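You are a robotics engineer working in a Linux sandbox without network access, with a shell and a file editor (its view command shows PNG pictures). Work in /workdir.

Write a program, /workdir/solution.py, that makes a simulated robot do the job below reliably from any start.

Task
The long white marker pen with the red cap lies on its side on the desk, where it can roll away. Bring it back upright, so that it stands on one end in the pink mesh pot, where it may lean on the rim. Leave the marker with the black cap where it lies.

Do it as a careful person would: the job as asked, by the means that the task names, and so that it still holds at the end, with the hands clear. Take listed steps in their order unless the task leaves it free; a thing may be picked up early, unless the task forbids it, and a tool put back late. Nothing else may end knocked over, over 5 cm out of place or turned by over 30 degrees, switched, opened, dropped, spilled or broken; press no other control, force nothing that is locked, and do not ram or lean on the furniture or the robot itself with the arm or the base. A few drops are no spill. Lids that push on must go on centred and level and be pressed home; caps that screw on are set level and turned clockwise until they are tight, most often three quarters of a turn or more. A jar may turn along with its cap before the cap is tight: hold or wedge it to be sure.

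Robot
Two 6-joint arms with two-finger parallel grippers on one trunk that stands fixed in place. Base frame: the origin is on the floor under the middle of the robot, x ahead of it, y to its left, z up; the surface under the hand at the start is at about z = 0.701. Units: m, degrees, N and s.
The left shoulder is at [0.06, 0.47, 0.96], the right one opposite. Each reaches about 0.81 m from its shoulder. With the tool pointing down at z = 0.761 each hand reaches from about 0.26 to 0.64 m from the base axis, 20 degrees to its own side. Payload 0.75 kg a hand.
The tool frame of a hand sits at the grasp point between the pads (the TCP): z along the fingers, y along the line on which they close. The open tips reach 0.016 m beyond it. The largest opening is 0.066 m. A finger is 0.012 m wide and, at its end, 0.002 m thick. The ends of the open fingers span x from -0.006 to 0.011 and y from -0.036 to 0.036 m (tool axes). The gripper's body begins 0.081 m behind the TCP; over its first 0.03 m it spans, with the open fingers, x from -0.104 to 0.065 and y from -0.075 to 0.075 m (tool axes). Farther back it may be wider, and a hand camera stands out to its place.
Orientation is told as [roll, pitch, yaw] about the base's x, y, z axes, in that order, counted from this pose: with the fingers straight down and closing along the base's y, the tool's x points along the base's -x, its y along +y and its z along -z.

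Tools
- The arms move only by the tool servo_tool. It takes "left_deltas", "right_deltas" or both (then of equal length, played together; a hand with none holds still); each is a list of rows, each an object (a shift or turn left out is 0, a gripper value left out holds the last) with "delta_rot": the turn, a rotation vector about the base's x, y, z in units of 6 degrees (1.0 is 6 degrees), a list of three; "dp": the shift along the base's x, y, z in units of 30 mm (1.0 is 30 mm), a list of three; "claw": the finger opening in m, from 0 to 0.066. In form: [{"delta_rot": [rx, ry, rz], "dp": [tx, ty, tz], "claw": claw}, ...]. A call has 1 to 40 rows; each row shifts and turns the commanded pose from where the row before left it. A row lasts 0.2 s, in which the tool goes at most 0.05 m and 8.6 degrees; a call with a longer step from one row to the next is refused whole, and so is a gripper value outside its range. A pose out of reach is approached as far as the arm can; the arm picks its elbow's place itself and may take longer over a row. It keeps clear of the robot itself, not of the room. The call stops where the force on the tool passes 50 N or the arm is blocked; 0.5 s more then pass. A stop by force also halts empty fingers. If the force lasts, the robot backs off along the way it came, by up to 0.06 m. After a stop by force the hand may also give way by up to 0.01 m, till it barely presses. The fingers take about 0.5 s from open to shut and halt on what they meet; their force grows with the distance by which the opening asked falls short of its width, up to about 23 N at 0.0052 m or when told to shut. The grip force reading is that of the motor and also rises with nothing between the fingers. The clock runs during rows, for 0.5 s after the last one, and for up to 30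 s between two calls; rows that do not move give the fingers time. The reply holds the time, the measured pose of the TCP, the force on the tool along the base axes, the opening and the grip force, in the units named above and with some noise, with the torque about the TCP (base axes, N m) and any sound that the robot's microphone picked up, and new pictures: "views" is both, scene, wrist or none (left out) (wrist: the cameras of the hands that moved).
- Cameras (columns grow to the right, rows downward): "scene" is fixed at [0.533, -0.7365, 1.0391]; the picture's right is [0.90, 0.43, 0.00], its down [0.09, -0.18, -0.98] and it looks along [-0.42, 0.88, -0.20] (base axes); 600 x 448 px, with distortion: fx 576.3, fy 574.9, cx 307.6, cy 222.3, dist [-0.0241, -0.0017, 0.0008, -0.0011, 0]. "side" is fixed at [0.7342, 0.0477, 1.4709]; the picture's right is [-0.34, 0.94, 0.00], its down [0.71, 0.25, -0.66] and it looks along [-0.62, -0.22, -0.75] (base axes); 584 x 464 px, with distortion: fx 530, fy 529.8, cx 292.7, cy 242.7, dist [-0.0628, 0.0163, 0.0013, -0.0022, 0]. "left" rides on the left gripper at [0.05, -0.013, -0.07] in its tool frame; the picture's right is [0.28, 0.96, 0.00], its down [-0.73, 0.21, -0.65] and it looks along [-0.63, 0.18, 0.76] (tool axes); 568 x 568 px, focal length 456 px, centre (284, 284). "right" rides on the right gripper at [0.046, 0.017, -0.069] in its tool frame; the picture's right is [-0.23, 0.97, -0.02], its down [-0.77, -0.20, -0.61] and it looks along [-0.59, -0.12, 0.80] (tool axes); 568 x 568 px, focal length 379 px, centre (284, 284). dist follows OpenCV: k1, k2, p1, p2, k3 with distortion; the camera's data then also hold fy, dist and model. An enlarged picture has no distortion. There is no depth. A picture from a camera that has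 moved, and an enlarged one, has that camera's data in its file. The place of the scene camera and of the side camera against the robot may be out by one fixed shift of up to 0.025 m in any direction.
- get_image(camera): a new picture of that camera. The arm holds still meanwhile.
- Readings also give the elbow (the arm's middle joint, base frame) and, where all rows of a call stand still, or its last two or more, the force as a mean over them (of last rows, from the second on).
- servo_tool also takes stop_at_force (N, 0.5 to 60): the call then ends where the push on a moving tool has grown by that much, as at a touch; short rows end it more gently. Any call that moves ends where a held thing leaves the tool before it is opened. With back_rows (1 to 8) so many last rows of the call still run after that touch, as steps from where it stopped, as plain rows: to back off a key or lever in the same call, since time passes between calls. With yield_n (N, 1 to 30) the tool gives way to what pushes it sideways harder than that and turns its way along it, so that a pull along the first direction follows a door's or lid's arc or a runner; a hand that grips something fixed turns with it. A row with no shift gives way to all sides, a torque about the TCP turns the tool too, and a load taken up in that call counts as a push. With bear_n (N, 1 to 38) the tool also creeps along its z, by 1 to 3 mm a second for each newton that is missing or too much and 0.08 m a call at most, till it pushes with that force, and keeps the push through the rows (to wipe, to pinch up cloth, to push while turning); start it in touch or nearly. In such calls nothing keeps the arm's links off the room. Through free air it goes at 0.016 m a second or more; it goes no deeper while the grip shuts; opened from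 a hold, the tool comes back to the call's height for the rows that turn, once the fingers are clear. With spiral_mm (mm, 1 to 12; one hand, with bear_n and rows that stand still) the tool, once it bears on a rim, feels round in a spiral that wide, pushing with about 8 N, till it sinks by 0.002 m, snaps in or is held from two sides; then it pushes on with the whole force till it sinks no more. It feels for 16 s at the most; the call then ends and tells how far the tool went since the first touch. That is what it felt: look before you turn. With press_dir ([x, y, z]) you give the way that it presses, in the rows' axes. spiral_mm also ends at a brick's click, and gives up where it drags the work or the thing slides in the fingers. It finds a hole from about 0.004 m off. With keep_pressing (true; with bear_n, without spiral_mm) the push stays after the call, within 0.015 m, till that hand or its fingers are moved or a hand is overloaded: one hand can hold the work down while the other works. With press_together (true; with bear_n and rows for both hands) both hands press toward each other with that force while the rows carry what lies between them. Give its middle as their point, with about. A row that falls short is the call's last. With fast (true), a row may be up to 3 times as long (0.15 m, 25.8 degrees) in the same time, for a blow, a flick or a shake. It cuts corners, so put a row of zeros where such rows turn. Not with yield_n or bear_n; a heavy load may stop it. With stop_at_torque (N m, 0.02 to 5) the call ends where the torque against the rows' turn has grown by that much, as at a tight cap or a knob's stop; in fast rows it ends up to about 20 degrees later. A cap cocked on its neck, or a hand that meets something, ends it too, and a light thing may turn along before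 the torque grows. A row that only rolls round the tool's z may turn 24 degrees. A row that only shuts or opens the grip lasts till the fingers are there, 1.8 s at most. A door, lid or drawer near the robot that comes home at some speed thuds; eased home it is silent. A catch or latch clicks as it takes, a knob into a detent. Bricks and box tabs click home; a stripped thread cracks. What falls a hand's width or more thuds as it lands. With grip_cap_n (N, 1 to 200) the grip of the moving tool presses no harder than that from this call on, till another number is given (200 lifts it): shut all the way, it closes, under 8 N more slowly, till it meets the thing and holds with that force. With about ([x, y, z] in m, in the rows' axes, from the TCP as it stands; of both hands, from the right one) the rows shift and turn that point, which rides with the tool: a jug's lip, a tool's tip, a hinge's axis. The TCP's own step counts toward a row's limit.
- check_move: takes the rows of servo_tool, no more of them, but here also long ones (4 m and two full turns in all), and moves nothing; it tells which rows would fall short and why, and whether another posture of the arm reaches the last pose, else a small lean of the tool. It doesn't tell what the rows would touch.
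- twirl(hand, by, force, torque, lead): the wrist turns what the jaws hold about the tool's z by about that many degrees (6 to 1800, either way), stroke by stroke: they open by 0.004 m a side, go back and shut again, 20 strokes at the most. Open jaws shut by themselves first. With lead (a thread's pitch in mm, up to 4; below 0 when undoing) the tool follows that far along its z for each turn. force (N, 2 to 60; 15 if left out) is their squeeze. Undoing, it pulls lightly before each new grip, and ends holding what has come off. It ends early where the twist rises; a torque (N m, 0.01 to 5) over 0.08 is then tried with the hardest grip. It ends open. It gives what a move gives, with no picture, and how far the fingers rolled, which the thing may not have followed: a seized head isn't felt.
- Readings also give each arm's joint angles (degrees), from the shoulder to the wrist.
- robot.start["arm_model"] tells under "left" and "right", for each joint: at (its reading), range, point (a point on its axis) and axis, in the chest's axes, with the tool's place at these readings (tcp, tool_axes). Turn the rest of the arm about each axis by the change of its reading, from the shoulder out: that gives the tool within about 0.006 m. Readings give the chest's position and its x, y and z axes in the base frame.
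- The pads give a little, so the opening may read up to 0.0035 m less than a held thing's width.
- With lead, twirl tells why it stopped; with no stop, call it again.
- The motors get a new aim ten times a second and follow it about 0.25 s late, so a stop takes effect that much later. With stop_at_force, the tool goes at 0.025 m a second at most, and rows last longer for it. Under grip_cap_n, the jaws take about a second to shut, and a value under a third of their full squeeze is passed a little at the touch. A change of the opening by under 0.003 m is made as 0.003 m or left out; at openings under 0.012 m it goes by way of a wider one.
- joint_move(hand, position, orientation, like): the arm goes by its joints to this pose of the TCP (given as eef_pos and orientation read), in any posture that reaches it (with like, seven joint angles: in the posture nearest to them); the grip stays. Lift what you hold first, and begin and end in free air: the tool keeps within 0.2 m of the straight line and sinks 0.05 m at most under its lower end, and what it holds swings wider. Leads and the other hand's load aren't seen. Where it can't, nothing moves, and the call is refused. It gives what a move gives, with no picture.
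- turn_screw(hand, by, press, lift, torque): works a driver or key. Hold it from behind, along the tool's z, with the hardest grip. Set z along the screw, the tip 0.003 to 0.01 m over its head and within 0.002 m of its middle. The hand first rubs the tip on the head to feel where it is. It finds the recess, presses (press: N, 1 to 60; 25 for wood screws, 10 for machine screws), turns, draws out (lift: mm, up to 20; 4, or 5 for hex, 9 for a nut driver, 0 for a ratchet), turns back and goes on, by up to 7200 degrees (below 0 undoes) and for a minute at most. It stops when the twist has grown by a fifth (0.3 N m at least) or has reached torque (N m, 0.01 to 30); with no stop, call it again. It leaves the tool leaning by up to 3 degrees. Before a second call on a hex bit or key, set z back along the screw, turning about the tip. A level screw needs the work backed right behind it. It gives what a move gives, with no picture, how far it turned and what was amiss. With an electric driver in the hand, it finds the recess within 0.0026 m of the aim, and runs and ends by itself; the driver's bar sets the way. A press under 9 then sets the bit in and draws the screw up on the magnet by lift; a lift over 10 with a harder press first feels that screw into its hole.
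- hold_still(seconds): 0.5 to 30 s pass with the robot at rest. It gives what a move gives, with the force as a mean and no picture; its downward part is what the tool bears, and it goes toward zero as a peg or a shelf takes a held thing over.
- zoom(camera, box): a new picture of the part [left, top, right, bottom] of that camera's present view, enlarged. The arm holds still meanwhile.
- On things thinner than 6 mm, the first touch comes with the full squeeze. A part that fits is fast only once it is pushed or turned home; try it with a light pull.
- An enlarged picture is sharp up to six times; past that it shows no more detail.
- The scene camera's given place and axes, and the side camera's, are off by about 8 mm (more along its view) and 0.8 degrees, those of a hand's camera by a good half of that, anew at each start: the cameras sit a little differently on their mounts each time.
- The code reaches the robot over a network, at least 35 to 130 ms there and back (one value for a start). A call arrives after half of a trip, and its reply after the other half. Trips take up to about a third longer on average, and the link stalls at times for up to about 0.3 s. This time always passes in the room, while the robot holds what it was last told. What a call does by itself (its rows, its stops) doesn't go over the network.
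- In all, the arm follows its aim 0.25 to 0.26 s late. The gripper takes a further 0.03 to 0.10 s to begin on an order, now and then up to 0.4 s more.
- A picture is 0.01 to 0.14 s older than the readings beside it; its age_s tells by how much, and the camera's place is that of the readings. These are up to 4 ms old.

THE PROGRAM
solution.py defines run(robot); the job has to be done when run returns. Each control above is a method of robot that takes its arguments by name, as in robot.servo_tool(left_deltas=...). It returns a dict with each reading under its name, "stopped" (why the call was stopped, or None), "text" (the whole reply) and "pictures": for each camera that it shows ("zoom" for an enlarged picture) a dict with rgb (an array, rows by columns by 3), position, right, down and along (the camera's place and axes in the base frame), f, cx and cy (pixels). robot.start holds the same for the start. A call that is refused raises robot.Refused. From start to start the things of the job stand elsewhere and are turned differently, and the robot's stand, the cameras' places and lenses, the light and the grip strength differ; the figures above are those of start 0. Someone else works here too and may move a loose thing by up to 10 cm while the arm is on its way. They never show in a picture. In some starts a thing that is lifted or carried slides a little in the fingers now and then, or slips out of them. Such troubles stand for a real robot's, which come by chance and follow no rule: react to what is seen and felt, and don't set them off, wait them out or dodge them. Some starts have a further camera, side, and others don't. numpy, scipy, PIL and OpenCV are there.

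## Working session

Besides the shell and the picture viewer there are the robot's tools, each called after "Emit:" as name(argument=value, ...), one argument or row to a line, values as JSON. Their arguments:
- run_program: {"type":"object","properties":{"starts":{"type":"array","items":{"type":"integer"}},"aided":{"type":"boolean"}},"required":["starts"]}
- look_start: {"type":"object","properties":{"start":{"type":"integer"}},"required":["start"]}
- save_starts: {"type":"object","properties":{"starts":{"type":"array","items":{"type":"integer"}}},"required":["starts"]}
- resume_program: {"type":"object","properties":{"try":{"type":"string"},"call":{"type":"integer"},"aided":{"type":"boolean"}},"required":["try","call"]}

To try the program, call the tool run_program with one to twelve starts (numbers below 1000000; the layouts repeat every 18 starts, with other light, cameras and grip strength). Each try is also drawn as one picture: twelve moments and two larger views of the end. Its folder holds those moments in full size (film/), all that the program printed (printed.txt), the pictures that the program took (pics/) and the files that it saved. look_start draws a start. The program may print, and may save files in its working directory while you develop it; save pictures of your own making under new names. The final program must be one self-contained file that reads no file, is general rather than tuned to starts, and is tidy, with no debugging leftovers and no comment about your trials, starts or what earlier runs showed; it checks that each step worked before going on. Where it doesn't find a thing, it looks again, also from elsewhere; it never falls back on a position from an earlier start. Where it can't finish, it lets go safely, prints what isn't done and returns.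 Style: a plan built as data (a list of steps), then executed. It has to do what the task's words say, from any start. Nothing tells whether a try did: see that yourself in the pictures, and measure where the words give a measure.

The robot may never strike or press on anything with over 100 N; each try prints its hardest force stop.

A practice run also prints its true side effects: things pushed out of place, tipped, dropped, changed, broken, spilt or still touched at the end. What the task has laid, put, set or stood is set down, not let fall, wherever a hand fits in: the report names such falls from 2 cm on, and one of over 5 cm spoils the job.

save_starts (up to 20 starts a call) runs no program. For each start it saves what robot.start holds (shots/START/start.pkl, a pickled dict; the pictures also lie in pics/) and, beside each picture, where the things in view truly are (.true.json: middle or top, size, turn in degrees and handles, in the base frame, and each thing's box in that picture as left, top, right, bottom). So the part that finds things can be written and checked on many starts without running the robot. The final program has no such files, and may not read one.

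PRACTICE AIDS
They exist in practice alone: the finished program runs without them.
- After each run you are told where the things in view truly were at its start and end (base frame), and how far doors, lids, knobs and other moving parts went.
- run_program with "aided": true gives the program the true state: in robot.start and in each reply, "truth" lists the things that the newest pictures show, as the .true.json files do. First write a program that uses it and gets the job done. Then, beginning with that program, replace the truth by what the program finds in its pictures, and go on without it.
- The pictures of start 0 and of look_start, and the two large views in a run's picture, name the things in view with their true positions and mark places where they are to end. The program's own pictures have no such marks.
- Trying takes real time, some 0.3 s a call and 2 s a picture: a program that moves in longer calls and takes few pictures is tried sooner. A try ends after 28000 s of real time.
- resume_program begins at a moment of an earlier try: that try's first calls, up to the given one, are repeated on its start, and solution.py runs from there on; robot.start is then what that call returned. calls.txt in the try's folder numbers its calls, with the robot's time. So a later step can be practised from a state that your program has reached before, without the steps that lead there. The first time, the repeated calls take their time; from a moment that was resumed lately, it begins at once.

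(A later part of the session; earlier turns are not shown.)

```bash
cd /workdir && cat solution.py | sed -n 950,1429p
```

```text
    above = None if at is None else arm.inverse(place + offset, axes)
    if above is None or np.abs(above - at).max() > 1.2:
        return NO_OPTION
    cramped = max(1 - min(arm.room(at), arm.room(above)) / 0.25, 0)
    return Option(world.risk(arm, at, width) + world.risk(arm, above, width) + 4 * cramped ** 2, grip, above, at)


def level_option(world, grip, marker):
    """The option of taking up, or laying down, a marker that lies as given."""
    pose = grip.level_pose(marker)
    return descent(world, grip, pose, HOVER * grip.approach(pose[1]), ASTRIDE)


def pot_options(world, grip):
    """The options of lowering the marker into the pot, with the hand on any side of it."""
    length = world.calibration.length
    floor, drop = world.pot.ends[0] + POT_FLOOR * length * UP, (POT_HEIGHT * length + ABOVE_RIM) * UP
    options = [descent(world, grip, grip.tool_pose(floor, -UP, closing), drop, LOOSE) for closing in headings(48)]
    return [option for option in options if option.grip]


def sameness(a, b):
    """A cost for two postures being so alike that they give the same views."""
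    return 3.0 * (np.abs(a - b).max() < 0.35)


def nearest_option(options, posture, elsewhere=False):
    """The cheapest option, counting the way from a posture and, if asked, shunning that posture."""
    return cheapest(replace(option, cost=option.cost + 0.6 * np.abs(option.above - posture).max()
                            + elsewhere * sameness(option.above, posture)) for option in options)


def direct_way(world, marker, pot_ways):
    """The best pick of a lying marker by a hand that can also stand it in the pot, and that placing."""
    best = NO_OPTION, NO_OPTION
    for choice, options in pot_ways:
        pick = level_option(world, choice.grip, marker)
        if pick.grip:
            placing = nearest_option(options, pick.above)
            pick.cost += choice.cost + placing.cost
            if pick.cost < best[0].cost:
                best = pick, placing
    return best


def resting_places(world):
    """Poses in which the marker could lie on bare desk, the roomiest places only, each with a cost."""
    length = world.calibration.length
    height = world.calibration.desk + BARREL_RADIUS * length
    spots = np.array(list(itertools.product(np.arange(0.3, 0.55, 0.04), np.arange(-0.24, 0.25, 0.04), [height])))
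    spots = spots[np.linalg.norm((spots - world.pot.middle) * FLAT, axis=1) > length]
    spots = spots[np.argsort(0.25 * np.abs(spots[:, 1]) - np.minimum(world.clutter.bare_around(spots), 0.09))[:30]]
    for spot, axis in itertools.product(spots, headings(12)):
        line = spot + np.outer(np.linspace(-0.5, 0.5, 5), axis) * length
        room = world.clutter.bare_around(line).min()
        if room > 0.02:
            yield 6 * max(1 - room / 0.07, 0), Thing('lying', line[[0, -1]])


def relay_way(world, pot_ways):
    """The best pick and laying down that bring the marker to where there is a direct way."""
    picks = []
    leans, rolls = (0.17, 0.0, 0.35, 0.52), (0.0, 0.22, -0.22, 0.38, -0.38)
    for choice in grips(world, leans, (0.4 * world.calibration.length, 0.022), rolls):
        pick = level_option(world, choice.grip, world.marker)
        if pick.grip:
            picks.append(replace(pick, cost=pick.cost + choice.cost))
    picks = sorted(picks, key=lambda option: option.cost)[:6]
    places = [(cost + direct_way(world, place, pot_ways)[0].cost, place) for cost, place in resting_places(world)]
    best = NO_OPTION, NO_OPTION
    for pick, (cost, place) in itertools.product(picks, sorted(places, key=lambda entry: entry[0])[:40]):
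        laying = level_option(world, pick.grip, place)
        if laying.grip:
            cost += pick.cost + nearest_option([laying], pick.above).cost
            if cost < best[0].cost:
                best = replace(pick, cost=cost), laying
    return best


def lookout(arm, target, height, back=0.25, swing=0.0):
    """A posture in which the hand's camera looks at a target from some way back, or None."""
    facing = about_z(swing) @ unit((target - arm.shoulder) * FLAT)
    place = (target - back * facing) * FLAT + height * UP
    tilt = np.clip(np.arctan2(back + 0.05, height + 0.07 - target[2]) - 0.6, 0, 0.5)
    axes = np.column_stack([-facing, np.cross(UP, facing), -UP]) @ about_y(-tilt)
    return arm.inverse(place, axes) if place[0] > 0.15 else None


def watch_post(world, arm, target, busy, elsewhere):
    """A lookout on a target for the idle arm, clear of the other arm's busy postures."""
    options = []
    for back, swing, height in itertools.product((0.25, 0.32, 0.4, 0.5), (0, 0.4, -0.4, 0.8, -0.8), (0.3, 0.38)):
        posture = lookout(arm, target, world.calibration.desk + height, back, swing)
        if posture is not None:
            cost = world.crowding(arm, posture, busy) + world.risk(arm, posture, WIDE, wanted=0.06)
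            cost += 4 * back + abs(swing) + 3 * height + elsewhere * sameness(posture, arm.posture)
            options.append(Option(cost, at=posture))
    return cheapest(options)


def route(world, arm, goal):
    """Postures that lead to a goal, over a hump where the plain way comes too near something."""
    def cost(postures):
        total = 0.0
        for start, end in itertools.pairwise([arm.posture] + postures):
            span = np.abs((end - start) * [1, 1, 1, 0.4, 0.4, 0.4]).max()
            samples = np.linspace(start, end, int(span / 0.05) + 2)
            total += span * np.mean([0.3 + world.risk(arm, q, arm.width, held, 0.05)
                                     + world.crowding(arm, q, [world.other(arm).posture]) for q in samples])
        return total

    if world.clutter is None:
        return [goal]
    held = world.grip if world.grip and world.grip.arm is arm else None
    ways = [[goal]]
    for height in (0.04, 0.08, 0.14):
        first, middle, last = (arm.raised(q, height) for q in np.linspace(arm.posture, goal, 3))
        ways += [[middle, goal], [first, goal], [last, goal], [first, last, goal]]
    return min(ways, key=cost)


# ---------------------------------------------------------------- looking

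def lying_near(middle, reach):
    return Guess(MARKER, 'lying', 0.5, middle, np.diag(reach) ** 2, np.zeros(3), np.diag(UP) / 0.05)


def pot_near(middle, reach):
    return Guess(POT, 'standing', POT_HEIGHT / 2, middle, np.diag(reach) ** 2, UP, np.eye(3) / 0.045)


def held_in(grip, calibration):
    """A marker that may have slid along itself between the pads or, on better evidence, pivoted."""
    place, axes = calibration.true_pose(grip.arm)
    plug, cap = grip.held_ends(place, axes, calibration.length)
    axis, closing = unit(cap - plug), axes[:, 1]
    inset = (place + 0.008 * axes[:, 2] - plug) @ axis
    spread = 0.003 ** 2 * np.eye(3) + 0.008 ** 2 * np.outer(axis, axis)
    return [Guess(MARKER, 'held', inset / calibration.length, plug + inset * axis, spread,
                  axis, np.eye(3) / pivot + np.outer(closing, closing) / 0.06, (needs, needs))
            for pivot, needs in ((0.09, 0.4), (0.6, 1.0))]


def potted_in(pot, length):
    """A marker that stands on the pot's floor, on either end."""
    floor, spread = pot.ends[0] + POT_FLOOR * length * UP, np.diag([0.015, 0.015, 0.003]) ** 2
    return [Guess(MARKER, 'potted', end, floor, spread, axis, np.eye(3) / 0.45, (1.1, 0.65))
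            for end, axis in ((0, UP), (1, -UP))]


def look_around(world):
    """Looks for the pot and the marker anywhere on the desk and, once it has been handled, in the pot."""
    middle = np.array([0.43, 0.0, world.calibration.desk + 0.01])
    anywhere = (0.2, 0.35, 0.012 if world.clutter else 0.05)

    def marker_guesses(pot, calibration):
        return [lying_near(middle, anywhere)] + (potted_in(pot, calibration.length) if pot and world.pick else [])

    return world.look(pot_near(middle + 0.04 * UP, anywhere), marker_guesses)


def look_at_lying(world):
    """Looks for the lying marker, and the pot, about where they were."""
    return world.look(pot_near(world.pot.middle, NEARBY), lambda *_: [lying_near(world.marker.middle, NEARBY)])


def look_at_held(world):
    """Looks at the marker in the hand and at the pot, and brings the grip up to date."""
    grip = world.grip
    marker, pot = world.look(pot_near(world.pot.middle, NEARBY), lambda _, trial: held_in(grip, trial))
    check_held(world)
    if marker:
        place, axes = world.calibration.true_pose(grip.arm)
        free, gripped = (marker.ends[::grip.end] - place) @ axes
        world.grip = replace(grip, tip=free, way=unit(free - gripped))
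    return marker, pot


def holds_marker(world):
    return world.grip is not None and 0.07 < world.grip.arm.width / world.calibration.length < 0.19


def check_held(world):
    if not holds_marker(world):
        raise Setback('the marker is not between the fingers')


def tip_from_pot(world):
    """How far the held marker's free end is from the pot's axis, and how high above the desk."""
    place, axes = world.calibration.true_pose(world.grip.arm)
    off = place + axes @ world.grip.tip - world.pot.ends[0]
    return np.hypot(*off[:2]), off[2]


def stands_in_pot(world):
    """Whether the marker was last seen on one end on the pot's floor."""
    marker, length = world.marker, world.calibration.length
    foot = marker.ends[marker.ends[:, 2].argmin()] - world.pot.ends[0]
    return (marker.state == 'potted' and abs(marker.axis[2]) > 0.7
            and np.hypot(*foot[:2]) < POT_RADIUS * length and foot[2] < 0.2 * length)


# ---------------------------------------------------------------- steps

def travel(world, arm, goal, claw=None):
    """Takes an arm to a posture and checks that it got there."""
    arm.follow(route(world, arm, goal), 0.028 if world.grip else 0.035, claw)
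    place, axes = arm.forward(goal)[:2]
    if np.linalg.norm(place - arm.place) > 0.05 or np.linalg.norm(turn_vector(axes @ arm.axes.T)) > 0.2:
        raise Setback(f'the {arm.name} hand did not get where it was sent')


def steer(world, arm, place, axes):
    """Moves the hand's true pose, as far as it is known, to the given one."""
    true_place, true_axes = world.calibration.true_pose(arm)
    arm.shift(place - true_place, turn_vector(axes @ true_axes.T))


def survey(world):
    """Finds the marker and the pot, from one pair of lookouts after another, and maps the rest."""
    calibration = world.calibration
    for targets in np.roll(LOOKOUTS, -world.times_lost, axis=0):
        height = calibration.desk + 0.33 if world.clutter else 1.13
        for arm, target in sorted(zip(world.arms, targets), key=lambda entry: entry[0].place[2]):
            posture = lookout(arm, np.append(target, calibration.desk), height)
            if posture is not None:
                travel(world, arm, posture, WIDE)
        marker, pot = look_around(world)
        if marker and pot and (marker.state == 'lying' or stands_in_pot(world)):
            world.clutter = Clutter(world.views, calibration, marker, pot)
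            return
    raise Lost('the marker and the pot are not both to be seen')


def post_watcher(world, arm, target, busy, elsewhere=False):
    """Puts the idle hand out of the way, with its camera on the target."""
    post = watch_post(world, arm, target, busy, elsewhere)
    if post.at is not None:
        travel(world, arm, post.at)


def hover_over_marker(world, pick):
    world.pick = pick
    world.tried[pick.grip.kind] += 1
    travel(world, pick.grip.arm, pick.above, ASTRIDE)


def straddle_marker(world):
    """Brings the open fingers down on both sides of the marker until they touch the desk."""
    grip, planned = world.pick.grip, (world.marker, world.pot)
    for heights, allowed in (((0.055, 0.034), np.inf), ((0.018, 0.008), 0.014)):
        marker, _ = look_at_lying(world)
        if marker is None:
            raise Setback('the marker is not seen where it was')
        for name, now, before in zip(('marker', 'pot'), (marker, world.pot), planned):
            if np.linalg.norm(now.ends - before.ends, axis=1).max() > 0.03:
                raise Setback(f'the {name} is not where the plan had it')
        place, axes = grip.level_pose(marker)
        if np.linalg.norm((place - world.calibration.true_pose(grip.arm)[0]) * FLAT) > allowed:
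            raise Setback('the fingers are not over the marker')
        for height in heights:
            steer(world, grip.arm, place + (height + abs(grip.roll) * (ASTRIDE - SNUG) / 2) * UP, axes)
    if grip.roll and grip.arm.feel_down(0.035):
        # Only the lower finger of a tilted hand touches; with the jaws nearly shut the other gets deeper.
        grip.arm.set_jaws(SNUG)
        grip.arm.shift(-0.007 * UP)
    if not grip.arm.feel_down(0.035):
        raise Setback('the fingers do not find the desk')
    if world.calibration.true_pose(grip.arm)[0][2] > place[2] + 0.011:
        raise Setback('the fingers stop above the desk')
    world.calibration.touched_desk(grip.arm)


def grip_marker(world):
    """Shuts the fingers and checks by their opening that they have the marker."""
    world.pick.grip.arm.set_jaws(0.0)
    world.grip = world.pick.grip
    check_held(world)


def lift_marker(world):
    """Lifts the marker until its free end, too, is clear of the desk."""
    world.grip.arm.rise(0.05)
    look_at_held(world)
    world.grip.arm.rise(0.05 - tip_from_pot(world)[1])
    check_held(world)


def carry_over_pot(world, elsewhere=False):
    """Turns the marker upright on the way to a place above the pot; elsewhere asks for new views of it."""
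    arm, other = world.grip.arm, world.other(world.grip.arm)
    placing = nearest_option(pot_options(world, world.grip), arm.posture, elsewhere)
    if placing.cost > TOO_RISKY:
        raise Setback('the hand cannot get over the pot as it holds the marker')
    busy = [*np.linspace(arm.posture, placing.above, 4), placing.at]
    if elsewhere or world.crowding(other, other.posture, busy) > 1:
        post_watcher(world, other, world.pot.ends[1], busy, elsewhere)
    travel(world, arm, placing.above)
    check_held(world)


def steer_tip(world, height):
    """Steers the upright marker's lower end to a height above the pot's foot, on the pot's axis."""
    grip = world.grip
    closing = world.calibration.true_pose(grip.arm)[1][:, 1]
    steer(world, grip.arm, *grip.tool_pose(world.pot.ends[0] + height * UP, -UP, closing))
    check_held(world)


def enter_pot(world):
    """Lines the marker up with the pot's mouth and dips it in, looking again after every move."""
    rim = POT_HEIGHT * world.calibration.length
    for _ in range(10):
        marker, pot = look_at_held(world)
        aside, height = tip_from_pot(world)
        seen = marker is not None and pot is not None
        if seen and aside < 0.018 and height < rim - 0.003:
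            return
        if not seen or aside > (0.04 if height > rim + 0.008 else 0.018) or abs(marker.axis[2]) < 0.95:
            world.grip.arm.rise(rim + ABOVE_RIM - height)
            carry_over_pot(world, elsewhere=not seen)
        elif aside < 0.01 and height < rim + 0.04:
            steer_tip(world, rim - 0.018)
        else:
            steer_tip(world, rim + 0.022)
    raise Setback('the marker is not seen to enter the pot')


def lower_into_pot(world):
    """Lowers the marker until it stands on the pot's floor."""
    length = world.calibration.length
    floor = POT_FLOOR * length
    while (height := tip_from_pot(world)[1]) > floor + 0.016:
        goal = max(height - 0.02, floor + 0.009)
        steer_tip(world, goal)
        if tip_from_pot(world)[1] > height - 0.4 * (height - goal):
            break
    for _ in range(2):
        rests = world.grip.arm.feel_down(tip_from_pot(world)[1] - floor + 0.009)
        look_at_held(world)
        aside, height = tip_from_pot(world)
        if aside < POT_RADIUS * length and height < floor + (0.014 if rests else 0.005):
            return
    raise Setback('the marker is not seen to stand on the floor of the pot')


def let_go(world):
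    """Opens the fingers and lifts them clear of the marker."""
    arm = world.grip.arm
    arm.set_jaws(LOOSE)
    if arm.width < LOOSE - 0.006:
        raise Setback('the fingers do not open')
    world.grip = None
    arm.rise(0.1)


def lay_marker(world, laying):
    """Carries the marker to a resting place and lowers it onto the desk, the hand leaning as at the pick."""
    planned = world.pick.grip
    arm = planned.arm
    travel(world, arm, laying.above)
    look_at_held(world)
    place, axes = arm.forward(laying.at)[:2]
    sag = max((axes @ (planned.tip - world.grip.tip))[2], 0)
    for height in (0.05, 0.025, 0.009):
        steer(world, arm, place + (height + sag) * UP, axes)
    check_held(world)
    if not arm.feel_down(0.03 + sag):
        raise Setback('the marker does not come to rest on the desk')


def put_back(world):
    """Lays a marker that is still in the hand on a bare part of the desk, or else where it came from."""
    arm, length = world.grip.arm, world.calibration.length
    aside, height = tip_from_pot(world)
    arm.rise((POT_HEIGHT * length if aside < length else 0) + 0.05 - height)
    options = [replace(world.pick, cost=TOO_RISKY)]
    for cost, place in resting_places(world):
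        laying = level_option(world, world.pick.grip, place)
        if laying.grip:
            options.append(replace(laying, cost=laying.cost + cost))
    lay_marker(world, nearest_option(options, arm.posture))


def rest_marker(world):
    """Lowers the marker straight down until it rests on something."""
    if not world.grip.arm.feel_down(tip_from_pot(world)[1] + 0.03):
        raise Setback('the marker finds nothing to rest on')


def clear_hand(_world, arm):
    """Opens a hand that is down among the things and lifts it."""
    arm.set_jaws(max(LOOSE, min(arm.width, ASTRIDE)))
    arm.rise(0.08)


# ---------------------------------------------------------------- the plan

@dataclass
class Step:
    name: str
    action: Callable
    arguments: tuple = ()


SURVEY = Step('survey the desk', survey)
LET_GO = Step('let go and lift the hand clear', let_go)


def make_plan(world):
    """The steps that stand the marker in the pot or, failing that, lay it where this becomes possible."""
    pot_ways = [(choice, pot_options(world, choice.grip)) for choice in grips(world, (0.52, 0.35), (0.021,))]
    pot_ways = [(choice, options) for choice, options in pot_ways if options]
    pick, goal = direct_way(world, world.marker, pot_ways)
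    target = world.pot.ends[1]
    delivery = [Step('carry the marker upright over the pot', carry_over_pot),
                Step('dip it into the pot', enter_pot),
                Step('lower it to the floor of the pot', lower_into_pot)]
    if pick.cost > GOOD_ENOUGH:
        relay_pick, laying = relay_way(world, pot_ways)
        if relay_pick.cost + RELAY_COST < pick.cost:
            pick, goal = relay_pick, laying
            target = pick.grip.arm.forward(laying.at)[0]
            delivery = [Step('lay the marker within better reach', lay_marker, (laying,))]
    if pick.cost > TOO_RISKY:
        raise Lost('no hand has a clear way to bring the marker to the pot')
    busy = [pick.at, *np.linspace(pick.above, goal.above, 5), goal.at]
    return [Step('post the idle hand to watch', post_watcher, (world.other(pick.grip.arm), target, busy)),
            Step('bring a hand over the marker', hover_over_marker, (pick,)),
            Step('lower the fingers around it', straddle_marker),
            Step('grip it', grip_marker),
            Step('lift it', lift_marker),
            *delivery,
            LET_GO]


def safety_plan(world):
    """The steps that leave both hands empty and above the things."""
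    if holds_marker(world):
        return [Step('lay the marker back on the desk', put_back), LET_GO]
    world.grip = None
    return [Step(f'lift the {arm.name} hand clear', clear_hand, (arm,))
            for arm in world.arms if arm.place[2] < world.calibration.desk + 0.16]


def last_resort_plan(world):
    return [Step('rest the marker where it is', rest_marker), LET_GO] if holds_marker(world) else []


def execute(world, plan):
    for step in plan:
        try:
            step.action(world, *step.arguments)
        except Setback as setback:
            raise type(setback)(f'{step.name}: {setback}') from setback
        except (world.robot.Refused, np.linalg.LinAlgError) as error:
            raise Lost(f'{step.name}: {error}') from error


def run(robot):
    world = World(robot)
    for rounds_left in range(ROUNDS, -1, -1):
        try:
            execute(world, safety_plan(world) + [SURVEY])
            if stands_in_pot(world):
                print('Done: the red marker stands in the pot.')
                return
            if rounds_left:
                execute(world, make_plan(world))
        except Setback as setback:
            print(f'Setback - {setback}')
            world.times_lost += isinstance(setback, Lost)
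            if world.times_lost == MOST_LOST:
                break
    for plan in (safety_plan, last_resort_plan):
        try:
            execute(world, plan(world))
        except Setback as setback:
            print(f'Setback - {setback}')
    print('Not done: the red marker has not been seen to stand in the pot.')
```

View /workdir/runs/019_start218/film.png

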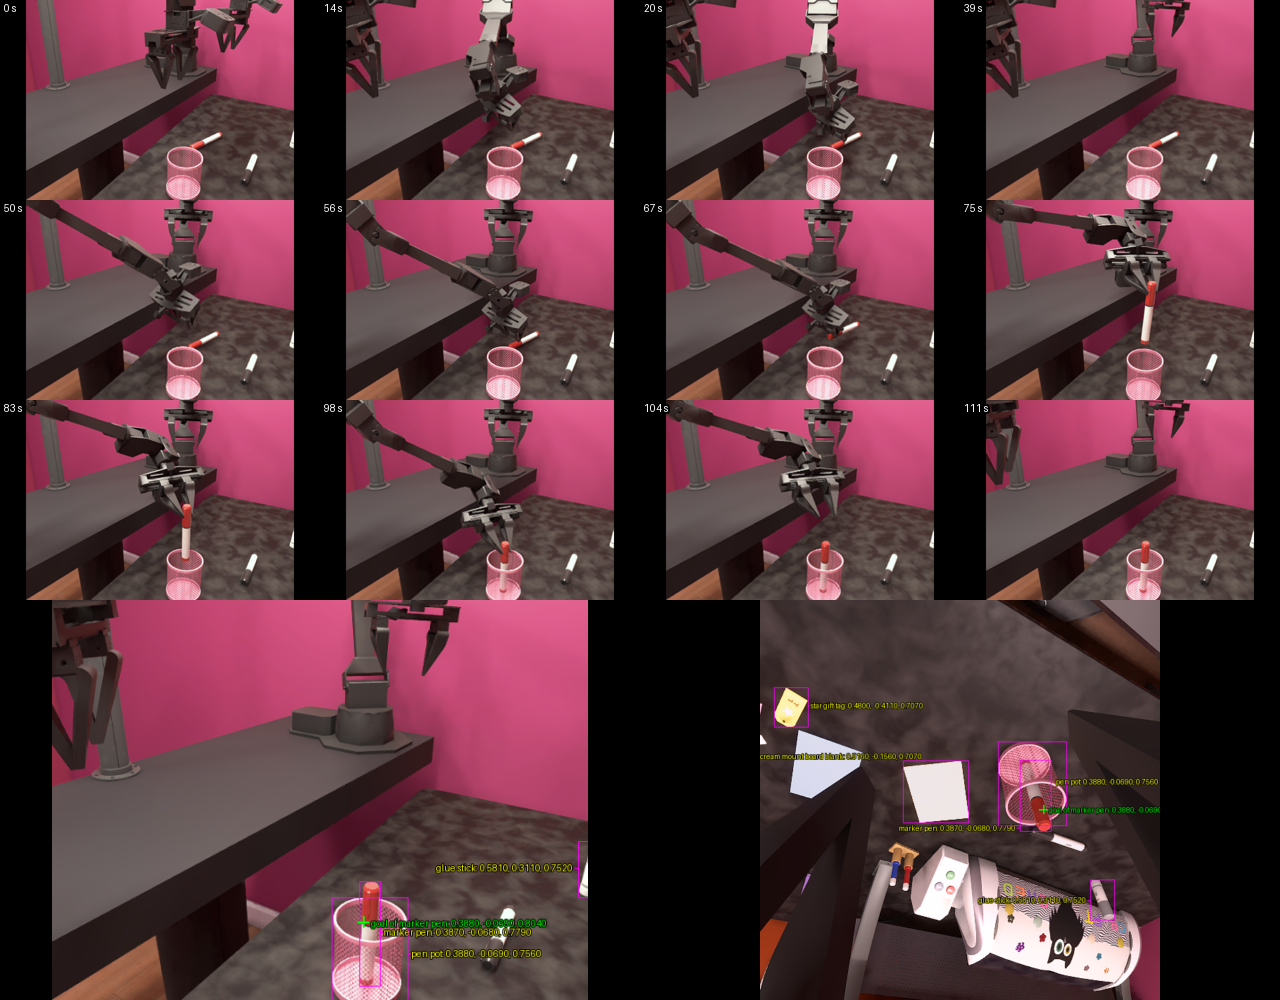

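```bash
cd /workdir && ls runs/019_start218 runs/019_start218/pics | head -120; cat runs/019_start218/printed.txt; cat runs/019_start222/printed.txt
```

```text
runs/019_start218:
calls.txt
film
film.png
pics
printed.txt
solution.py

runs/019_start218/pics:
000_left.json
000_left.png
000_right.json
000_right.png
000_scene.json
000_scene.png
000_side.json
000_side.png
005_scene.json
005_scene.png
006_side.json
006_side.png
007_left.json
007_left.png
008_right.json
008_right.png
013_scene.json
013_scene.png
014_side.json
014_side.png
015_left.json
015_left.png
016_right.json
016_right.png
020_scene.json
020_scene.png
021_side.json
021_side.png
022_left.json
022_left.png
023_right.json
023_right.png
033_scene.json
033_scene.png
034_side.json
034_side.png
035_left.json
035_left.png
036_right.json
036_right.png
043_scene.json
043_scene.png
044_side.json
044_side.png
045_left.json
045_left.png
046_right.json
046_right.png
051_scene.json
051_scene.png
052_side.json
052_side.png
053_left.json
053_left.png
054_right.json
054_right.png
059_scene.json
059_scene.png
060_side.json
060_side.png
061_left.json
061_left.png
062_right.json
062_right.png
075_scene.json
075_scene.png
076_side.json
076_side.png
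077_left.json
077_left.png
078_right.json
078_right.png
082_scene.json
082_scene.png
083_side.json
083_side.png
084_left.json
084_left.png
085_right.json
085_right.png
088_scene.json
088_scene.png
089_side.json
089_side.png
090_left.json
090_left.png
091_right.json
091_right.png
094_scene.json
094_scene.png
095_side.json
095_side.png
096_left.json
096_left.png
097_right.json
097_right.png
100_scene.json
100_scene.png
101_side.json
101_side.png
102_left.json
102_left.png
103_right.json
103_right.png
116_scene.json
116_scene.png
117_side.json
117_side.png
118_left.json
118_left.png
119_right.json
Setback - lift it: the marker is not between the fingers
Done: the red marker stands in the pot.
Setback - carry the marker upright over the pot: stopped in row 6 (left hand): the held thing left the tool; the commanded pose is now the measured one
Done: the red marker stands in the pot.
```

```bash
cd /workdir && cat dev/ut.py; cat runs/019_start218/calls.txt | cut -c1-170 | head -150
```

```text
# dev/ut.py out size run t t ... : tiles pictures of an unaided run
import sys,glob,cv2,numpy as np
out,sz,run=sys.argv[1],int(sys.argv[2]),'runs/'+sys.argv[3]
files=sorted((f for f in glob.glob(f'{run}/pics/*.png') if not f.split('/')[-1].startswith('000_')),key=lambda f:int(f.split('/')[-1].split('_')[0]))
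looks=[];k=0
for l in open(run+'/calls.txt'):
    p=l.split()
    if p[3]=='hold_still': looks.append((float(p[1]),[]))
    if p[3]=='get_image': looks[-1][1].append(files[k]); k+=1
print([t for t,_ in looks])
rows=[]
for a in sys.argv[4:]:
    t,fs=min(looks,key=lambda l:abs(l[0]-float(a))); ims=[]
    for f in fs:
        im=cv2.imread(f); h,w=im.shape[:2]; k=sz/max(h,w); im=cv2.resize(im,(int(w*k),int(h*k)),interpolation=cv2.INTER_AREA)
        c=np.zeros((sz,sz,3),np.uint8); c[:im.shape[0],:im.shape[1]]=im; cv2.putText(c,f"{t} {f.split('/')[-1]}",(4,16),0,0.5,(0,255,0),1); ims.append(c)
    rows.append(np.hstack(ims))
if rows: cv2.imwrite(out,np.vstack(rows))
1 2.4 s servo_tool
2 4.4 s servo_tool
3 5.5 s hold_still
4 5.6 s get_image
5 5.7 s get_image
6 5.8 s get_image
7 5.9 s get_image
8 10.2 s servo_tool
9 14.5 s servo_tool
10 15.6 s hold_still
11 15.7 s get_image
12 15.8 s get_image
13 15.9 s get_image
14 16.0 s get_image
15 18.3 s servo_tool
16 19.2 s servo_tool
17 20.3 s hold_still
18 20.4 s get_image
19 20.5 s get_image
20 20.6 s get_image
21 20.8 s get_image
22 23.0 s servo_tool
23 23.8 s servo_tool
24 24.6 s servo_tool
25 25.4 s servo_tool
26 26.2 s servo_tool
27 27.6 s servo_tool
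28 28.9 s servo_tool
29 30.1 s hold_still
30 30.2 s get_image
31 30.2 s get_image
32 30.4 s get_image
33 30.5 s get_image
34 33.2 s servo_tool
35 34.8 s servo_tool
36 39.1 s servo_tool
37 40.3 s servo_tool
38 41.4 s hold_still
39 41.5 s get_image
40 41.6 s get_image
41 41.7 s get_image
42 41.8 s get_image
43 46.5 s servo_tool
44 50.1 s servo_tool
45 51.2 s hold_still
46 51.3 s get_image
47 51.4 s get_image
48 51.5 s get_image
49 51.6 s get_image
50 54.4 s servo_tool
51 55.2 s servo_tool
52 56.4 s hold_still
53 56.4 s get_image
54 56.5 s get_image
55 56.6 s get_image
56 56.8 s get_image
57 59.1 s servo_tool
58 59.9 s servo_tool
59 60.7 s servo_tool
60 61.5 s servo_tool
61 62.2 s servo_tool
62 63.0 s servo_tool
63 63.9 s servo_tool
64 65.2 s servo_tool
65 66.6 s servo_tool
66 67.7 s hold_still
67 67.8 s get_image
68 67.9 s get_image
69 68.0 s get_image
70 68.2 s get_image
71 73.9 s servo_tool
72 75.1 s hold_still
73 75.2 s get_image
74 75.3 s get_image
75 75.4 s get_image
76 75.5 s get_image
77 78.0 s servo_tool
78 79.1 s hold_still
79 79.2 s get_image
80 79.3 s get_image
81 79.4 s get_image
82 79.5 s get_image
83 82.2 s servo_tool
84 83.3 s hold_still
85 83.4 s get_image
86 83.5 s get_image
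87 83.6 s get_image
88 83.7 s get_image
89 86.1 s servo_tool
90 87.2 s hold_still
91 87.3 s get_image
92 87.4 s get_image
93 87.5 s get_image
94 87.8 s get_image
95 90.4 s servo_tool
96 91.5 s servo_tool
97 92.2 s servo_tool
98 93.0 s servo_tool
99 93.8 s servo_tool
100 94.6 s servo_tool
101 95.4 s servo_tool
102 96.2 s servo_tool
103 97.0 s servo_tool
104 98.1 s hold_still
105 98.2 s get_image
106 98.3 s get_image
107 98.4 s get_image
108 98.5 s get_image
109 101.8 s servo_tool
110 103.6 s servo_tool
111 107.7 s servo_tool
112 109.1 s servo_tool
113 110.2 s hold_still
114 110.3 s get_image
115 110.4 s get_image
116 110.5 s get_image
117 110.6 s get_image
```

```bash
cd /workdir && python3 - <<'E'
import glob, cv2, numpy as np
fs=sorted(glob.glob('runs/019_start218/pics/*_scene.png'))
tiles=[]
for f in fs:
    im=cv2.imread(f)
    h,w=im.shape[:2]
    c=im[h-190:h, 280:440]
    c=cv2.resize(c,None,fx=1.6,fy=1.6,interpolation=cv2.INTER_CUBIC)
    cv2.putText(c,f.split('/')[-1][:3],(3,16),0,0.55,(0,255,255),1)
    cv2.line(c,(55,0),(55,c.shape[0]),(0,255,0),1)
    tiles.append(c)
while len(tiles)%5: tiles.append(np.zeros_like(tiles[0]))
cv2.imwrite('dev/p218.png',np.vstack([np.hstack(tiles[i:i+5]) for i in range(0,len(tiles),5)]))
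print(len(fs), im.shape)
E
```

```text
15 (448, 600, 3)
```

View /workdir/dev/p218.png

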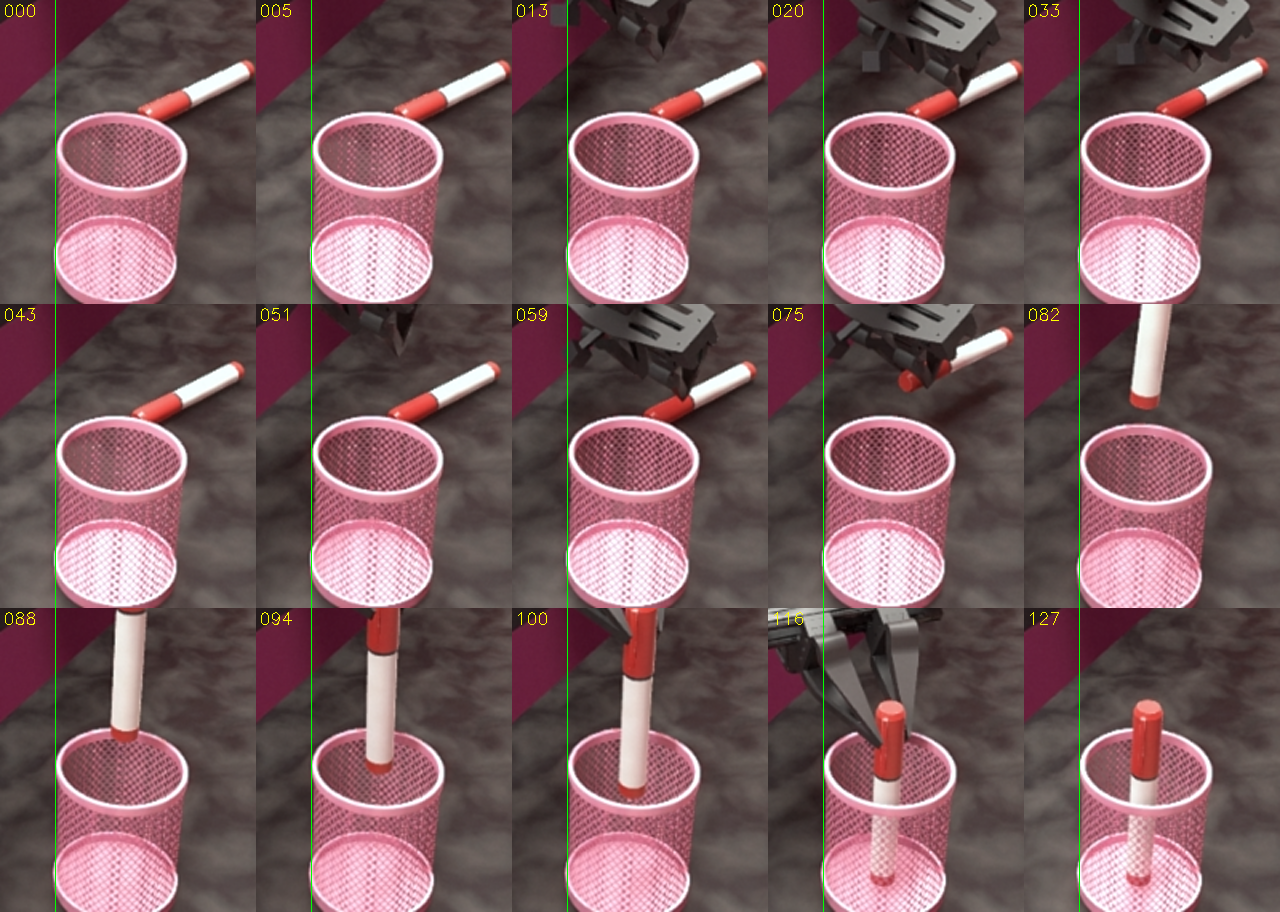

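```bash
cd /workdir && cat dev/build.sh; ls dev src; cat dev/rp.py; cat dev/calls.py; cat src/*harness* dev/*harness* 2>/dev/null | head -150
```

```text
#!/bin/bash
cd /workdir; cat src/*.py > dev/final.py; cat src/*.py dev/trailer.py > dev/lib.py
case "$1" in final) cp dev/final.py solution.py;; noside) sed 's/^_NOSIDE = False/_NOSIDE = True/' dev/lib.py > solution.py;; *) cp dev/lib.py solution.py;; esac
python3 -c "import ast;ast.parse(open('solution.py').read())"
dev:
T
at.py
build.sh
calls.py
draw.py
ds.py
ed.py
ex1.py
ex2.py
final.py
kin.py
lib.py
m1.png
m2.png
m3.png
m4.png
mkdata.py
mont.py
ov.py
p218.png
rp.py
src_v1
src_v3
src_v4
st.py
summ.py
summ2.py
t1.py
t2.py
t2r.py
t3.py
t4.py
t5.py
t6.py
t7.py
t8.py
tile.py
trailer.py
ut.py
vis.py

src:
a_head.py
b_arm.py
c_vis.py
d_belief.py
e_plan.py
f_steps.py
# replays the looks of logged runs through the present perception; dev/rp.py pattern [-v] [-noside]
import sys; sys.path.insert(0,'dev')
from ds import *
np.set_printoptions(precision=1,suppress=True,linewidth=200)
def replay(run,noside=False,most=60):
    looks=load(run)[:most]; cur={}
    class R:
        start=dict(looks[0]['start'],pictures={v['name']:0 for v in looks[0]['views'] if not(noside and v['name']=='side')})
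        def hold_still(s,**k): return cur['l']['reply']
        def get_image(s,camera):
            v=[v for v in cur['l']['views'] if v['name']==camera][0]; return {'pictures':{camera:dict(v['pic'],rgb=cv2.imread(v['file'])[:,:,::-1])}}
    w=S.World(R()); loc0=S.Calibration.locate
    def locate(self,findings,grip):
        before=[list(g) for _,g in findings]; out=loc0(self,findings,grip)
        cur['s']=' | '.join(gu.state[:4]+' '+' '.join(f"{s.view.name[:2]}{s.score*100:.0f}{'' if any(s is x for x in g) else 'X'}" for s in b) for (gu,g),b in zip(findings,before)); cur['f']=before
        return out
    S.Calibration.locate=locate
    try:
        for l in looks:
            cur.update(l=l,s='',f=[]); c=w.calibration
            if l['holder']:
                if not w.grip:
                    arm=c.arms[l['holder']]; arm.read(l['reply']); c.touched_desk(arm); p,A=c.true_pose(arm); e=(w.marker.ends-p)@A; end=1 if np.linalg.norm(e[1])<np.linalg.norm(e[0]) else -1
                    free,held=e[::end]*[1,0,1]; w.grip=S.Grip(arm,end,free,S.unit(free-held)); w.tried[0]+=1; w.pick=True
                    if 'grip' in l: w.grip=S.Grip(arm,*l['grip'])
                try: m,p=S.look_at_held(w)
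                except S.Setback: continue
            else:
                w.grip=None; g=l['guesses'][0]; wide=(g[2][0]>0.2 if np.ndim(g[1]) else g[3][0,0]>0.01)
                if wide or w.marker is None: m,p=S.look_around(w)
                else: m,p=w.look(S.pot_near(w.pot.middle,S.NEARBY),lambda *_:[S.lying_near(w.marker.middle,S.NEARBY)])
            yield l,w,m,p,cur
    finally: S.Calibration.locate=loc0
if __name__=='__main__':
    E={}
    for f in sorted(glob.glob(sys.argv[1]+'/looks.pkl')):
        for l,w,m,p,cur in replay(f[:-10],'-noside' in sys.argv):
            e=1000*(m.middle-p.middle-np.subtract(l['truth'][0]['centre'],l['truth'][1]['centre'])) if m and p and l['truth'] else None
            if e is not None: E.setdefault(l['kind'],[]).append(e)
            if '-v' in sys.argv or not(m and p) or (e is not None and np.linalg.norm(e)>11) or (l['truth'] and (m.state=='potted')!=(l['kind']=='potted')): print(l['id'],l['kind'],cur['s'],e)
    for k,x in E.items(): print(k,len(x),'rms',np.sqrt(np.mean(np.square(x),0)),'mean',np.mean(x,0))
import sys,pickle,numpy as np
np.set_printoptions(precision=1,suppress=True,linewidth=200)
L=pickle.load(open(f'runs/{sys.argv[1]}/log.pkl','rb')); a,b=map(float,sys.argv[2:4]); t=0; last=None
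for n,kw,r in L:
    t=r.get('t',t)
    if not a<=t<=b: continue
    if n=='servo_tool':
        h='left' if 'left_deltas' in kw else 'right'; rows=kw[h+'_deltas']
        print(t,h[0],len(rows),'d',np.sum([x['dp'] for x in rows],0)*30,rows[0].get('claw',''),'p',np.array(r[h+'_eef_pos'])*1000,r[h+'_orientation'],'F',r[h+'_ft_force'],'w',r[h+'_width'],r[h+'_gripper_force'],(r['stopped'] or '')[:60])
    if n=='get_image' and r.get('truth') and last!=t:
        last=t; m=r['truth'][0]; print(t,'  truth',m['centre'],m['yaw'],m.get('tilt'),m['foot_top_z'])
```

```bash
cd /workdir && cat dev/trailer.py; cat dev/ds.py; cat dev/ed.py
```

```text
# ---- development harness
import pickle as _pk, time as _tm
_run = run
_LOG = []
_NOSIDE = False
_FAIL = []
_POT = 0
_NEAR = []
_LOOKS = []
def _strip(r): return dict(r, pictures={n: {k: v for k, v in p.items() if k != 'rgb'} for n, p in (r.get('pictures') or {}).items()})
class _Spy:
    def __init__(s, robot):
        s.r = robot; s.start = dict(robot.start); s.Refused = robot.Refused; s.truth = {}; s.t = 0
        if _NOSIDE: s.start['pictures'] = {k: v for k, v in s.start['pictures'].items() if k != 'side'}
        _LOG.append(('start', {}, _strip(s.start)))
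    def __getattr__(s, name):
        def f(**kw):
            r = getattr(s.r, name)(**kw); _LOG.append((name, kw, _strip(r))); s.t = r.get('t', s.t)
            if r.get('pictures') and r.get('truth'): s.truth = r['truth']
            for l in r['text'].split('\n'):
                if 'reach' in l or 'sound' in l or 'stopped' in l or 'heard' in l: print('   !', s.t, l[:150])
            return r
        return f
def _hook(spy):
    np.set_printoptions(precision=1, suppress=True, linewidth=200)
    look0, loc0, exe0, plan0 = World.look, Calibration.locate, execute, make_plan
    info = {}
    def locate(self, findings, grip):
        before = [list(g) for _, g in findings]
        out = loc0(self, findings, grip)
        info['s'] = ' | '.join(gu.state[:4] + ' ' + ' '.join(f"{s.view.name[:2]}{s.score * 100:.0f}{'' if any(s is x for x in g) else 'X'}" for s in b) for (gu, g), b in zip(findings, before))
        info['f'] = before
        return out
    def look(self, *a, **k):
        grip = self.grip; n0 = len(_LOG); info['g'] = []; info['b'] = None
        info['s'] = ''; info['f'] = []; t0 = _tm.process_time(); m, p = look0(self, *a, **k); c = self.calibration
        txt = f"  look t{spy.t} cpu{_tm.process_time() - t0:.1f} {info['s']}"
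        th = spy.truth
        _LOOKS.append(dict(t=spy.t, truth=th[:2] if th else None, guesses=info['g'], length=c.length, doubt=c.doubt, desk=c.desk, holder=grip and grip.arm.name,
            grip=grip and (grip.end, grip.tip, grip.way), reply=_LOG[n0][2], marker=m and m.ends, pot=p and p.ends,
            views=[dict(name=v.name, pic=_LOG[n0 + 1 + i][2]['pictures'][v.name], before=info['b'][i], after=(v.place, v.axes)) for i, v in enumerate(self.views)]))
        if th:
            txt += f" dL{(c.length - th[1]['size'][2] / POT_HEIGHT) * 1000:.1f} dz{(c.desk - th[1]['foot_top_z'][0]) * 1000:.1f}"
            if m: txt += f" m{(m.middle - th[0]['centre']) * 1000}"
            if p: txt += f" p{(p.middle - th[1]['centre']) * 1000}"
        else:
            txt += f" L{c.length * 1000:.1f} z{c.desk * 1000:.1f}" + (f" m{m.middle * 1000}" if m else '') + (f" p{p.middle * 1000}" if p else '')
        print(txt, 'eL', np.degrees(c.mean[c.slots['left'][:3]]), 'eR', np.degrees(c.mean[c.slots['right'][:3]]))
        if hasattr(spy.r, 'on_look') and 'on_look' in type(spy.r).__dict__: spy.r.on_look(self, info['f'], m, p)
        return m, p
    bs0 = best_supported
    def bs(views, guesses, *a):
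        info['b'] = [(v.place, v.axes) for v in views]; info['g'] = [(g.state, g.anchor, g.place, g.spread, g.axis, g.stiffness) for g in guesses][::-1][::-1] if not info['g'] else info['g'] + [(g.state, g.anchor, g.place, g.spread, g.axis, g.stiffness) for g in guesses]
        return bs0(views, guesses, *a)
    def exe(world, plan):
        for st in plan:
            g = world.grip
            print(' step', st.name, spy.t, (f"tip{g.tip * 1000} lean{np.degrees(np.arcsin(g.way[2])):.0f} w{g.arm.width} pot{np.array(tip_from_pot(world)) * 1000}" if g else ''))
            if _FAIL and st.action.__name__ == _FAIL[0]:
                raise Setback('injected before ' + _FAIL.pop(0))
            if _POT and st.action.__name__ == 'carry_over_pot':
                world.pot = Thing('standing', world.pot.ends + _POT * heading(spy.t * 77))
            exe0(world, [st])
    def plan(world):
        t0 = _tm.process_time(); p = plan0(world)
        if _NEAR and world.marker.middle[0] < 0.262: _NEAR.clear()
        if _NEAR:
            c = world.calibration; best = np.inf
            for sg in (1, -1):
                th = Thing('lying', np.array([_NEAR[0], 0.07, c.desk + BARREL_RADIUS * c.length]) + np.outer([-.5, .5], [0, sg, 0]) * c.length)
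                for ch in grips(world, (0.17, 0, 0.35), (0.4 * c.length,), (0.22, -0.22, 0.38, -0.38)):
                    a, b = level_option(world, ch.grip, world.marker), level_option(world, ch.grip, th)
                    if a.cost + b.cost + ch.cost < best: best, pk, ly = a.cost + b.cost + ch.cost, a, b
            p = [Step('post', post_watcher, (world.other(pk.grip.arm), th.middle, [pk.at, pk.above, ly.above, ly.at])), Step('hover', hover_over_marker, (pk,)), *p[2:5], Step('lay near', lay_marker, (ly,)), LET_GO]
        for st in p:
            if st.action is hover_over_marker:
                k = st.arguments[0]; print(f" PLAN {k.grip.arm.name} end{k.grip.end} roll{k.grip.roll} way{k.grip.way} tip{k.grip.tip * 1000} cost{k.cost:.1f} steps{len(p)} cpu{_tm.process_time() - t0:.1f}")
        return p
    World.look, Calibration.locate = look, locate
    globals().update(execute=exe, make_plan=plan, best_supported=bs)
def run(robot):
    import contextlib, io, os
    spy = _Spy(robot); _hook(spy)
    if 'on_look' in type(robot).__dict__: return _run(spy)
    buf = io.StringIO()
    try:
        with contextlib.redirect_stdout(buf): _run(spy)
    finally:
        _pk.dump(_LOG, open('log.pkl', 'wb')); _pk.dump(dict(start=_LOG[0][2], looks=_LOOKS), open('looks.pkl', 'wb')); open('trace.txt', 'w').write(buf.getvalue())
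        print('\n'.join(l[:110] for l in buf.getvalue().split('\n') if l[:1] not in ' '))
import sys,pickle,glob,cv2,numpy as np,types
sys.path.insert(0,'/workdir/dev'); import lib as S
NOMASK=True
def load(run):
    d=pickle.load(open(f'{run}/looks.pkl','rb'))
    files=sorted((f for f in glob.glob(f'{run}/pics/*.png') if not f.split('/')[-1].startswith('000_')),key=lambda f:int(f.split('/')[-1].split('_')[0])); k=0
    for l in d['looks']:
        l['start']=d['start']; l['run']=run; l['id']=f"{run.split('start')[-1]}:{l['t']:.0f}"
        for v in l['views']: v['file']=files[k]; assert v['name'] in files[k]; k+=1
        if l['truth']:
            m,p=l['truth']; up=m['foot_top_z'][1]-m['foot_top_z'][0]>0.08
            inpot=np.hypot(*np.subtract(m['centre'],p['centre'])[:2])<0.04 and m['foot_top_z'][0]<p['foot_top_z'][1]-0.03
            l['kind']=('inpot' if inpot else 'up' if up else 'flat') if l['holder'] else 'potted' if inpot else 'lying'
        else: l['kind']='?'
    return d['looks']
def views(l,names=None):
    rb=types.SimpleNamespace(start=l['start']); arms={n:S.Arm(rb,n) for n in('left','right')}
    for a in arms.values(): a.read(l['reply'])
    out=[]
    for v in l['views']:
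        if names and v['name'] not in names: continue
        pic=dict(v['pic'],rgb=cv2.imread(v['file'])[:,:,::-1]); w=S.View(v['name'],pic,l['desk'],arms.get(v['name'])); w.place,w.axes=v['after' if l['kind']=='potted' else 'before']; w.raw=pic['rgb']; w.arms=arms
        if hasattr(w,'mask_robot'): w.mask_robot(list(arms.values()))
        if NOMASK and v['name']==l['holder']: w.open[2:-2,2:-2]=1
        out.append(w)
    return out
def guesses(l,marker=True):
    out=[]
    for g in l['guesses']:
        if (g[0]!='standing')!=marker: continue
        if np.ndim(g[1])==0: out.append(S.Guess(S.MARKER if marker else S.POT,*g))
        elif g[0]=='lying': out.append(S.lying_near(g[1],g[2]))
        elif g[0]=='standing': out.append(S.pot_near(g[1],g[2]))
        elif g[0]=='potted': out+=S.potted_in(S.Thing('',l['pot']),l['length'])[::int(g[3][2])][:1]
        else:
            h=l['holder']; A=S.tool_axes(l['reply'][h+'_orientation']); v=[v for v in l['views'] if v['name']==h][0]
            A=v['before'][1]@np.column_stack([v['pic'][k] for k in('right','down','along')]).T@A
            out.append(S.held_near(g[1]+np.outer([-.5,.5],g[3])*l['length'],l['reply'][h+'_eef_pos']+0.008*A[:,2],A[:,1]))
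    return out
def true_marker(l):
    m,p=l['truth']; return np.array(m['centre'])+(l['pot'].mean(0)-p['centre'] if l['pot'] is not None else 0)
def everything(pat='runs/0*'): return [l for f in sorted(glob.glob(pat+'/looks.pkl')) for l in load(f[:-10])]
class Ed:
    def __init__(s,f): s.f=f; s.s=open(f).read()
    def __enter__(s): return s
    def __exit__(s,e,*a):
        if e is None: open(s.f,'w').write(s.s)
    def sub(s,a,b):
        assert s.s.count(a)==1,(a,s.s.count(a)); s.s=s.s.replace(a,b)
    def between(s,a,b,new):
        assert s.s.count(a)==1,(a,s.s.count(a)); i=s.s.index(a); j=s.s.index(b,i) if b else len(s.s); s.s=s.s[:i]+new+s.s[j:]
```

```bash
cd /workdir && dev/build.sh && md5sum solution.py
```

```text
48b5331da6737f1daae3eb28cdc6cfcc  solution.py
```

Emit:
run_program(
  starts=[218],
  aided=true,
)

```text
start 218: the program ran to its end; ended at 68 s after 73 calls; force stops 0; side effects: none; picture: runs/020_start218/film.png
truly, at the start (base frame, m): marker pen middle [0.338, 0.164, 0.715], turned -107.0 degrees; pen pot middle [0.383, -0.061, 0.756], turned 74.0 degrees; cream mount board blank middle [0.516, -0.156, 0.707], turned -53.0 degrees; marker pen middle [0.495, 0.108, 0.715], turned -86.0 degrees; glue stick middle [0.581, 0.311, 0.752], turned 34.0 degrees; plotter front door middle [0.67, 0.264, 0.809], turned to -0.0 degrees (shut 0.0, open 106.0); plotter start button middle [0.653, -0.055, 0.762], slid to -0.0 (shut 0.0, open 0.002); plotter unload button middle [0.674, -0.069, 0.781], slid to -0.0 (shut 0.0, open 0.002); plotter power button middle [0.675, -0.042, 0.781], slid to -0.0 (shut 0.0, open 0.002); red plotter pen middle [0.696, -0.13, 0.753], turned -98.0 degrees; blue plotter pen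 middle [0.692, -0.158, 0.753], turned -98.0 degrees; plotter top lid middle [0.769, 0.262, 0.867], turned to -0.0 degrees (shut 0.0, open 100.0); craft plotter middle [0.741, 0.232, 0.791], turned -91.0 degrees; plotter pen stand middle [0.694, -0.144, 0.725], turned -98.0 degrees
truly, at the end (base frame, m): marker pen middle [0.381, -0.059, 0.779], turned -113.0 degrees; pen pot middle [0.383, -0.061, 0.756], turned 74.0 degrees; star gift tag middle [0.48, -0.411, 0.707], turned -99.0 degrees; glue stick middle [0.581, 0.311, 0.752], turned 34.0 degrees; marker pen middle [0.495, 0.108, 0.715], turned -86.0 degrees
truly, parts that move: plotter front door turns from 0 (shut) to 106 (open) degrees: -0 at the start, -0 to -0 on the way, -0 at the end; plotter start button slides from 0 (shut) to 2 (open) mm: -0 at the start, -0 to -0 on the way, -0 at the end; plotter unload button slides from 0 (shut) to 2 (open) mm: -0 at the start, -0 to -0 on the way, -0 at the end; plotter power button slides from 0 (shut) to 2 (open) mm: -0 at the start, -0 to -0 on the way, -0 at the end; plotter top lid turns from 0 (shut) to 100 (open) degrees: -0 at the start, -0 to -0 on the way, -0 at the end
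Done: the red marker stands in the pot.
```

```bash
cd /workdir && cat > solution.py <<'E'
import pickle
def run(robot):
    s={k:v for k,v in robot.start.items() if k!='pictures'}
    pickle.dump(s,open('s.pkl','wb'))
    print(s['text'][:900])
E
```

```text
(no output)
```

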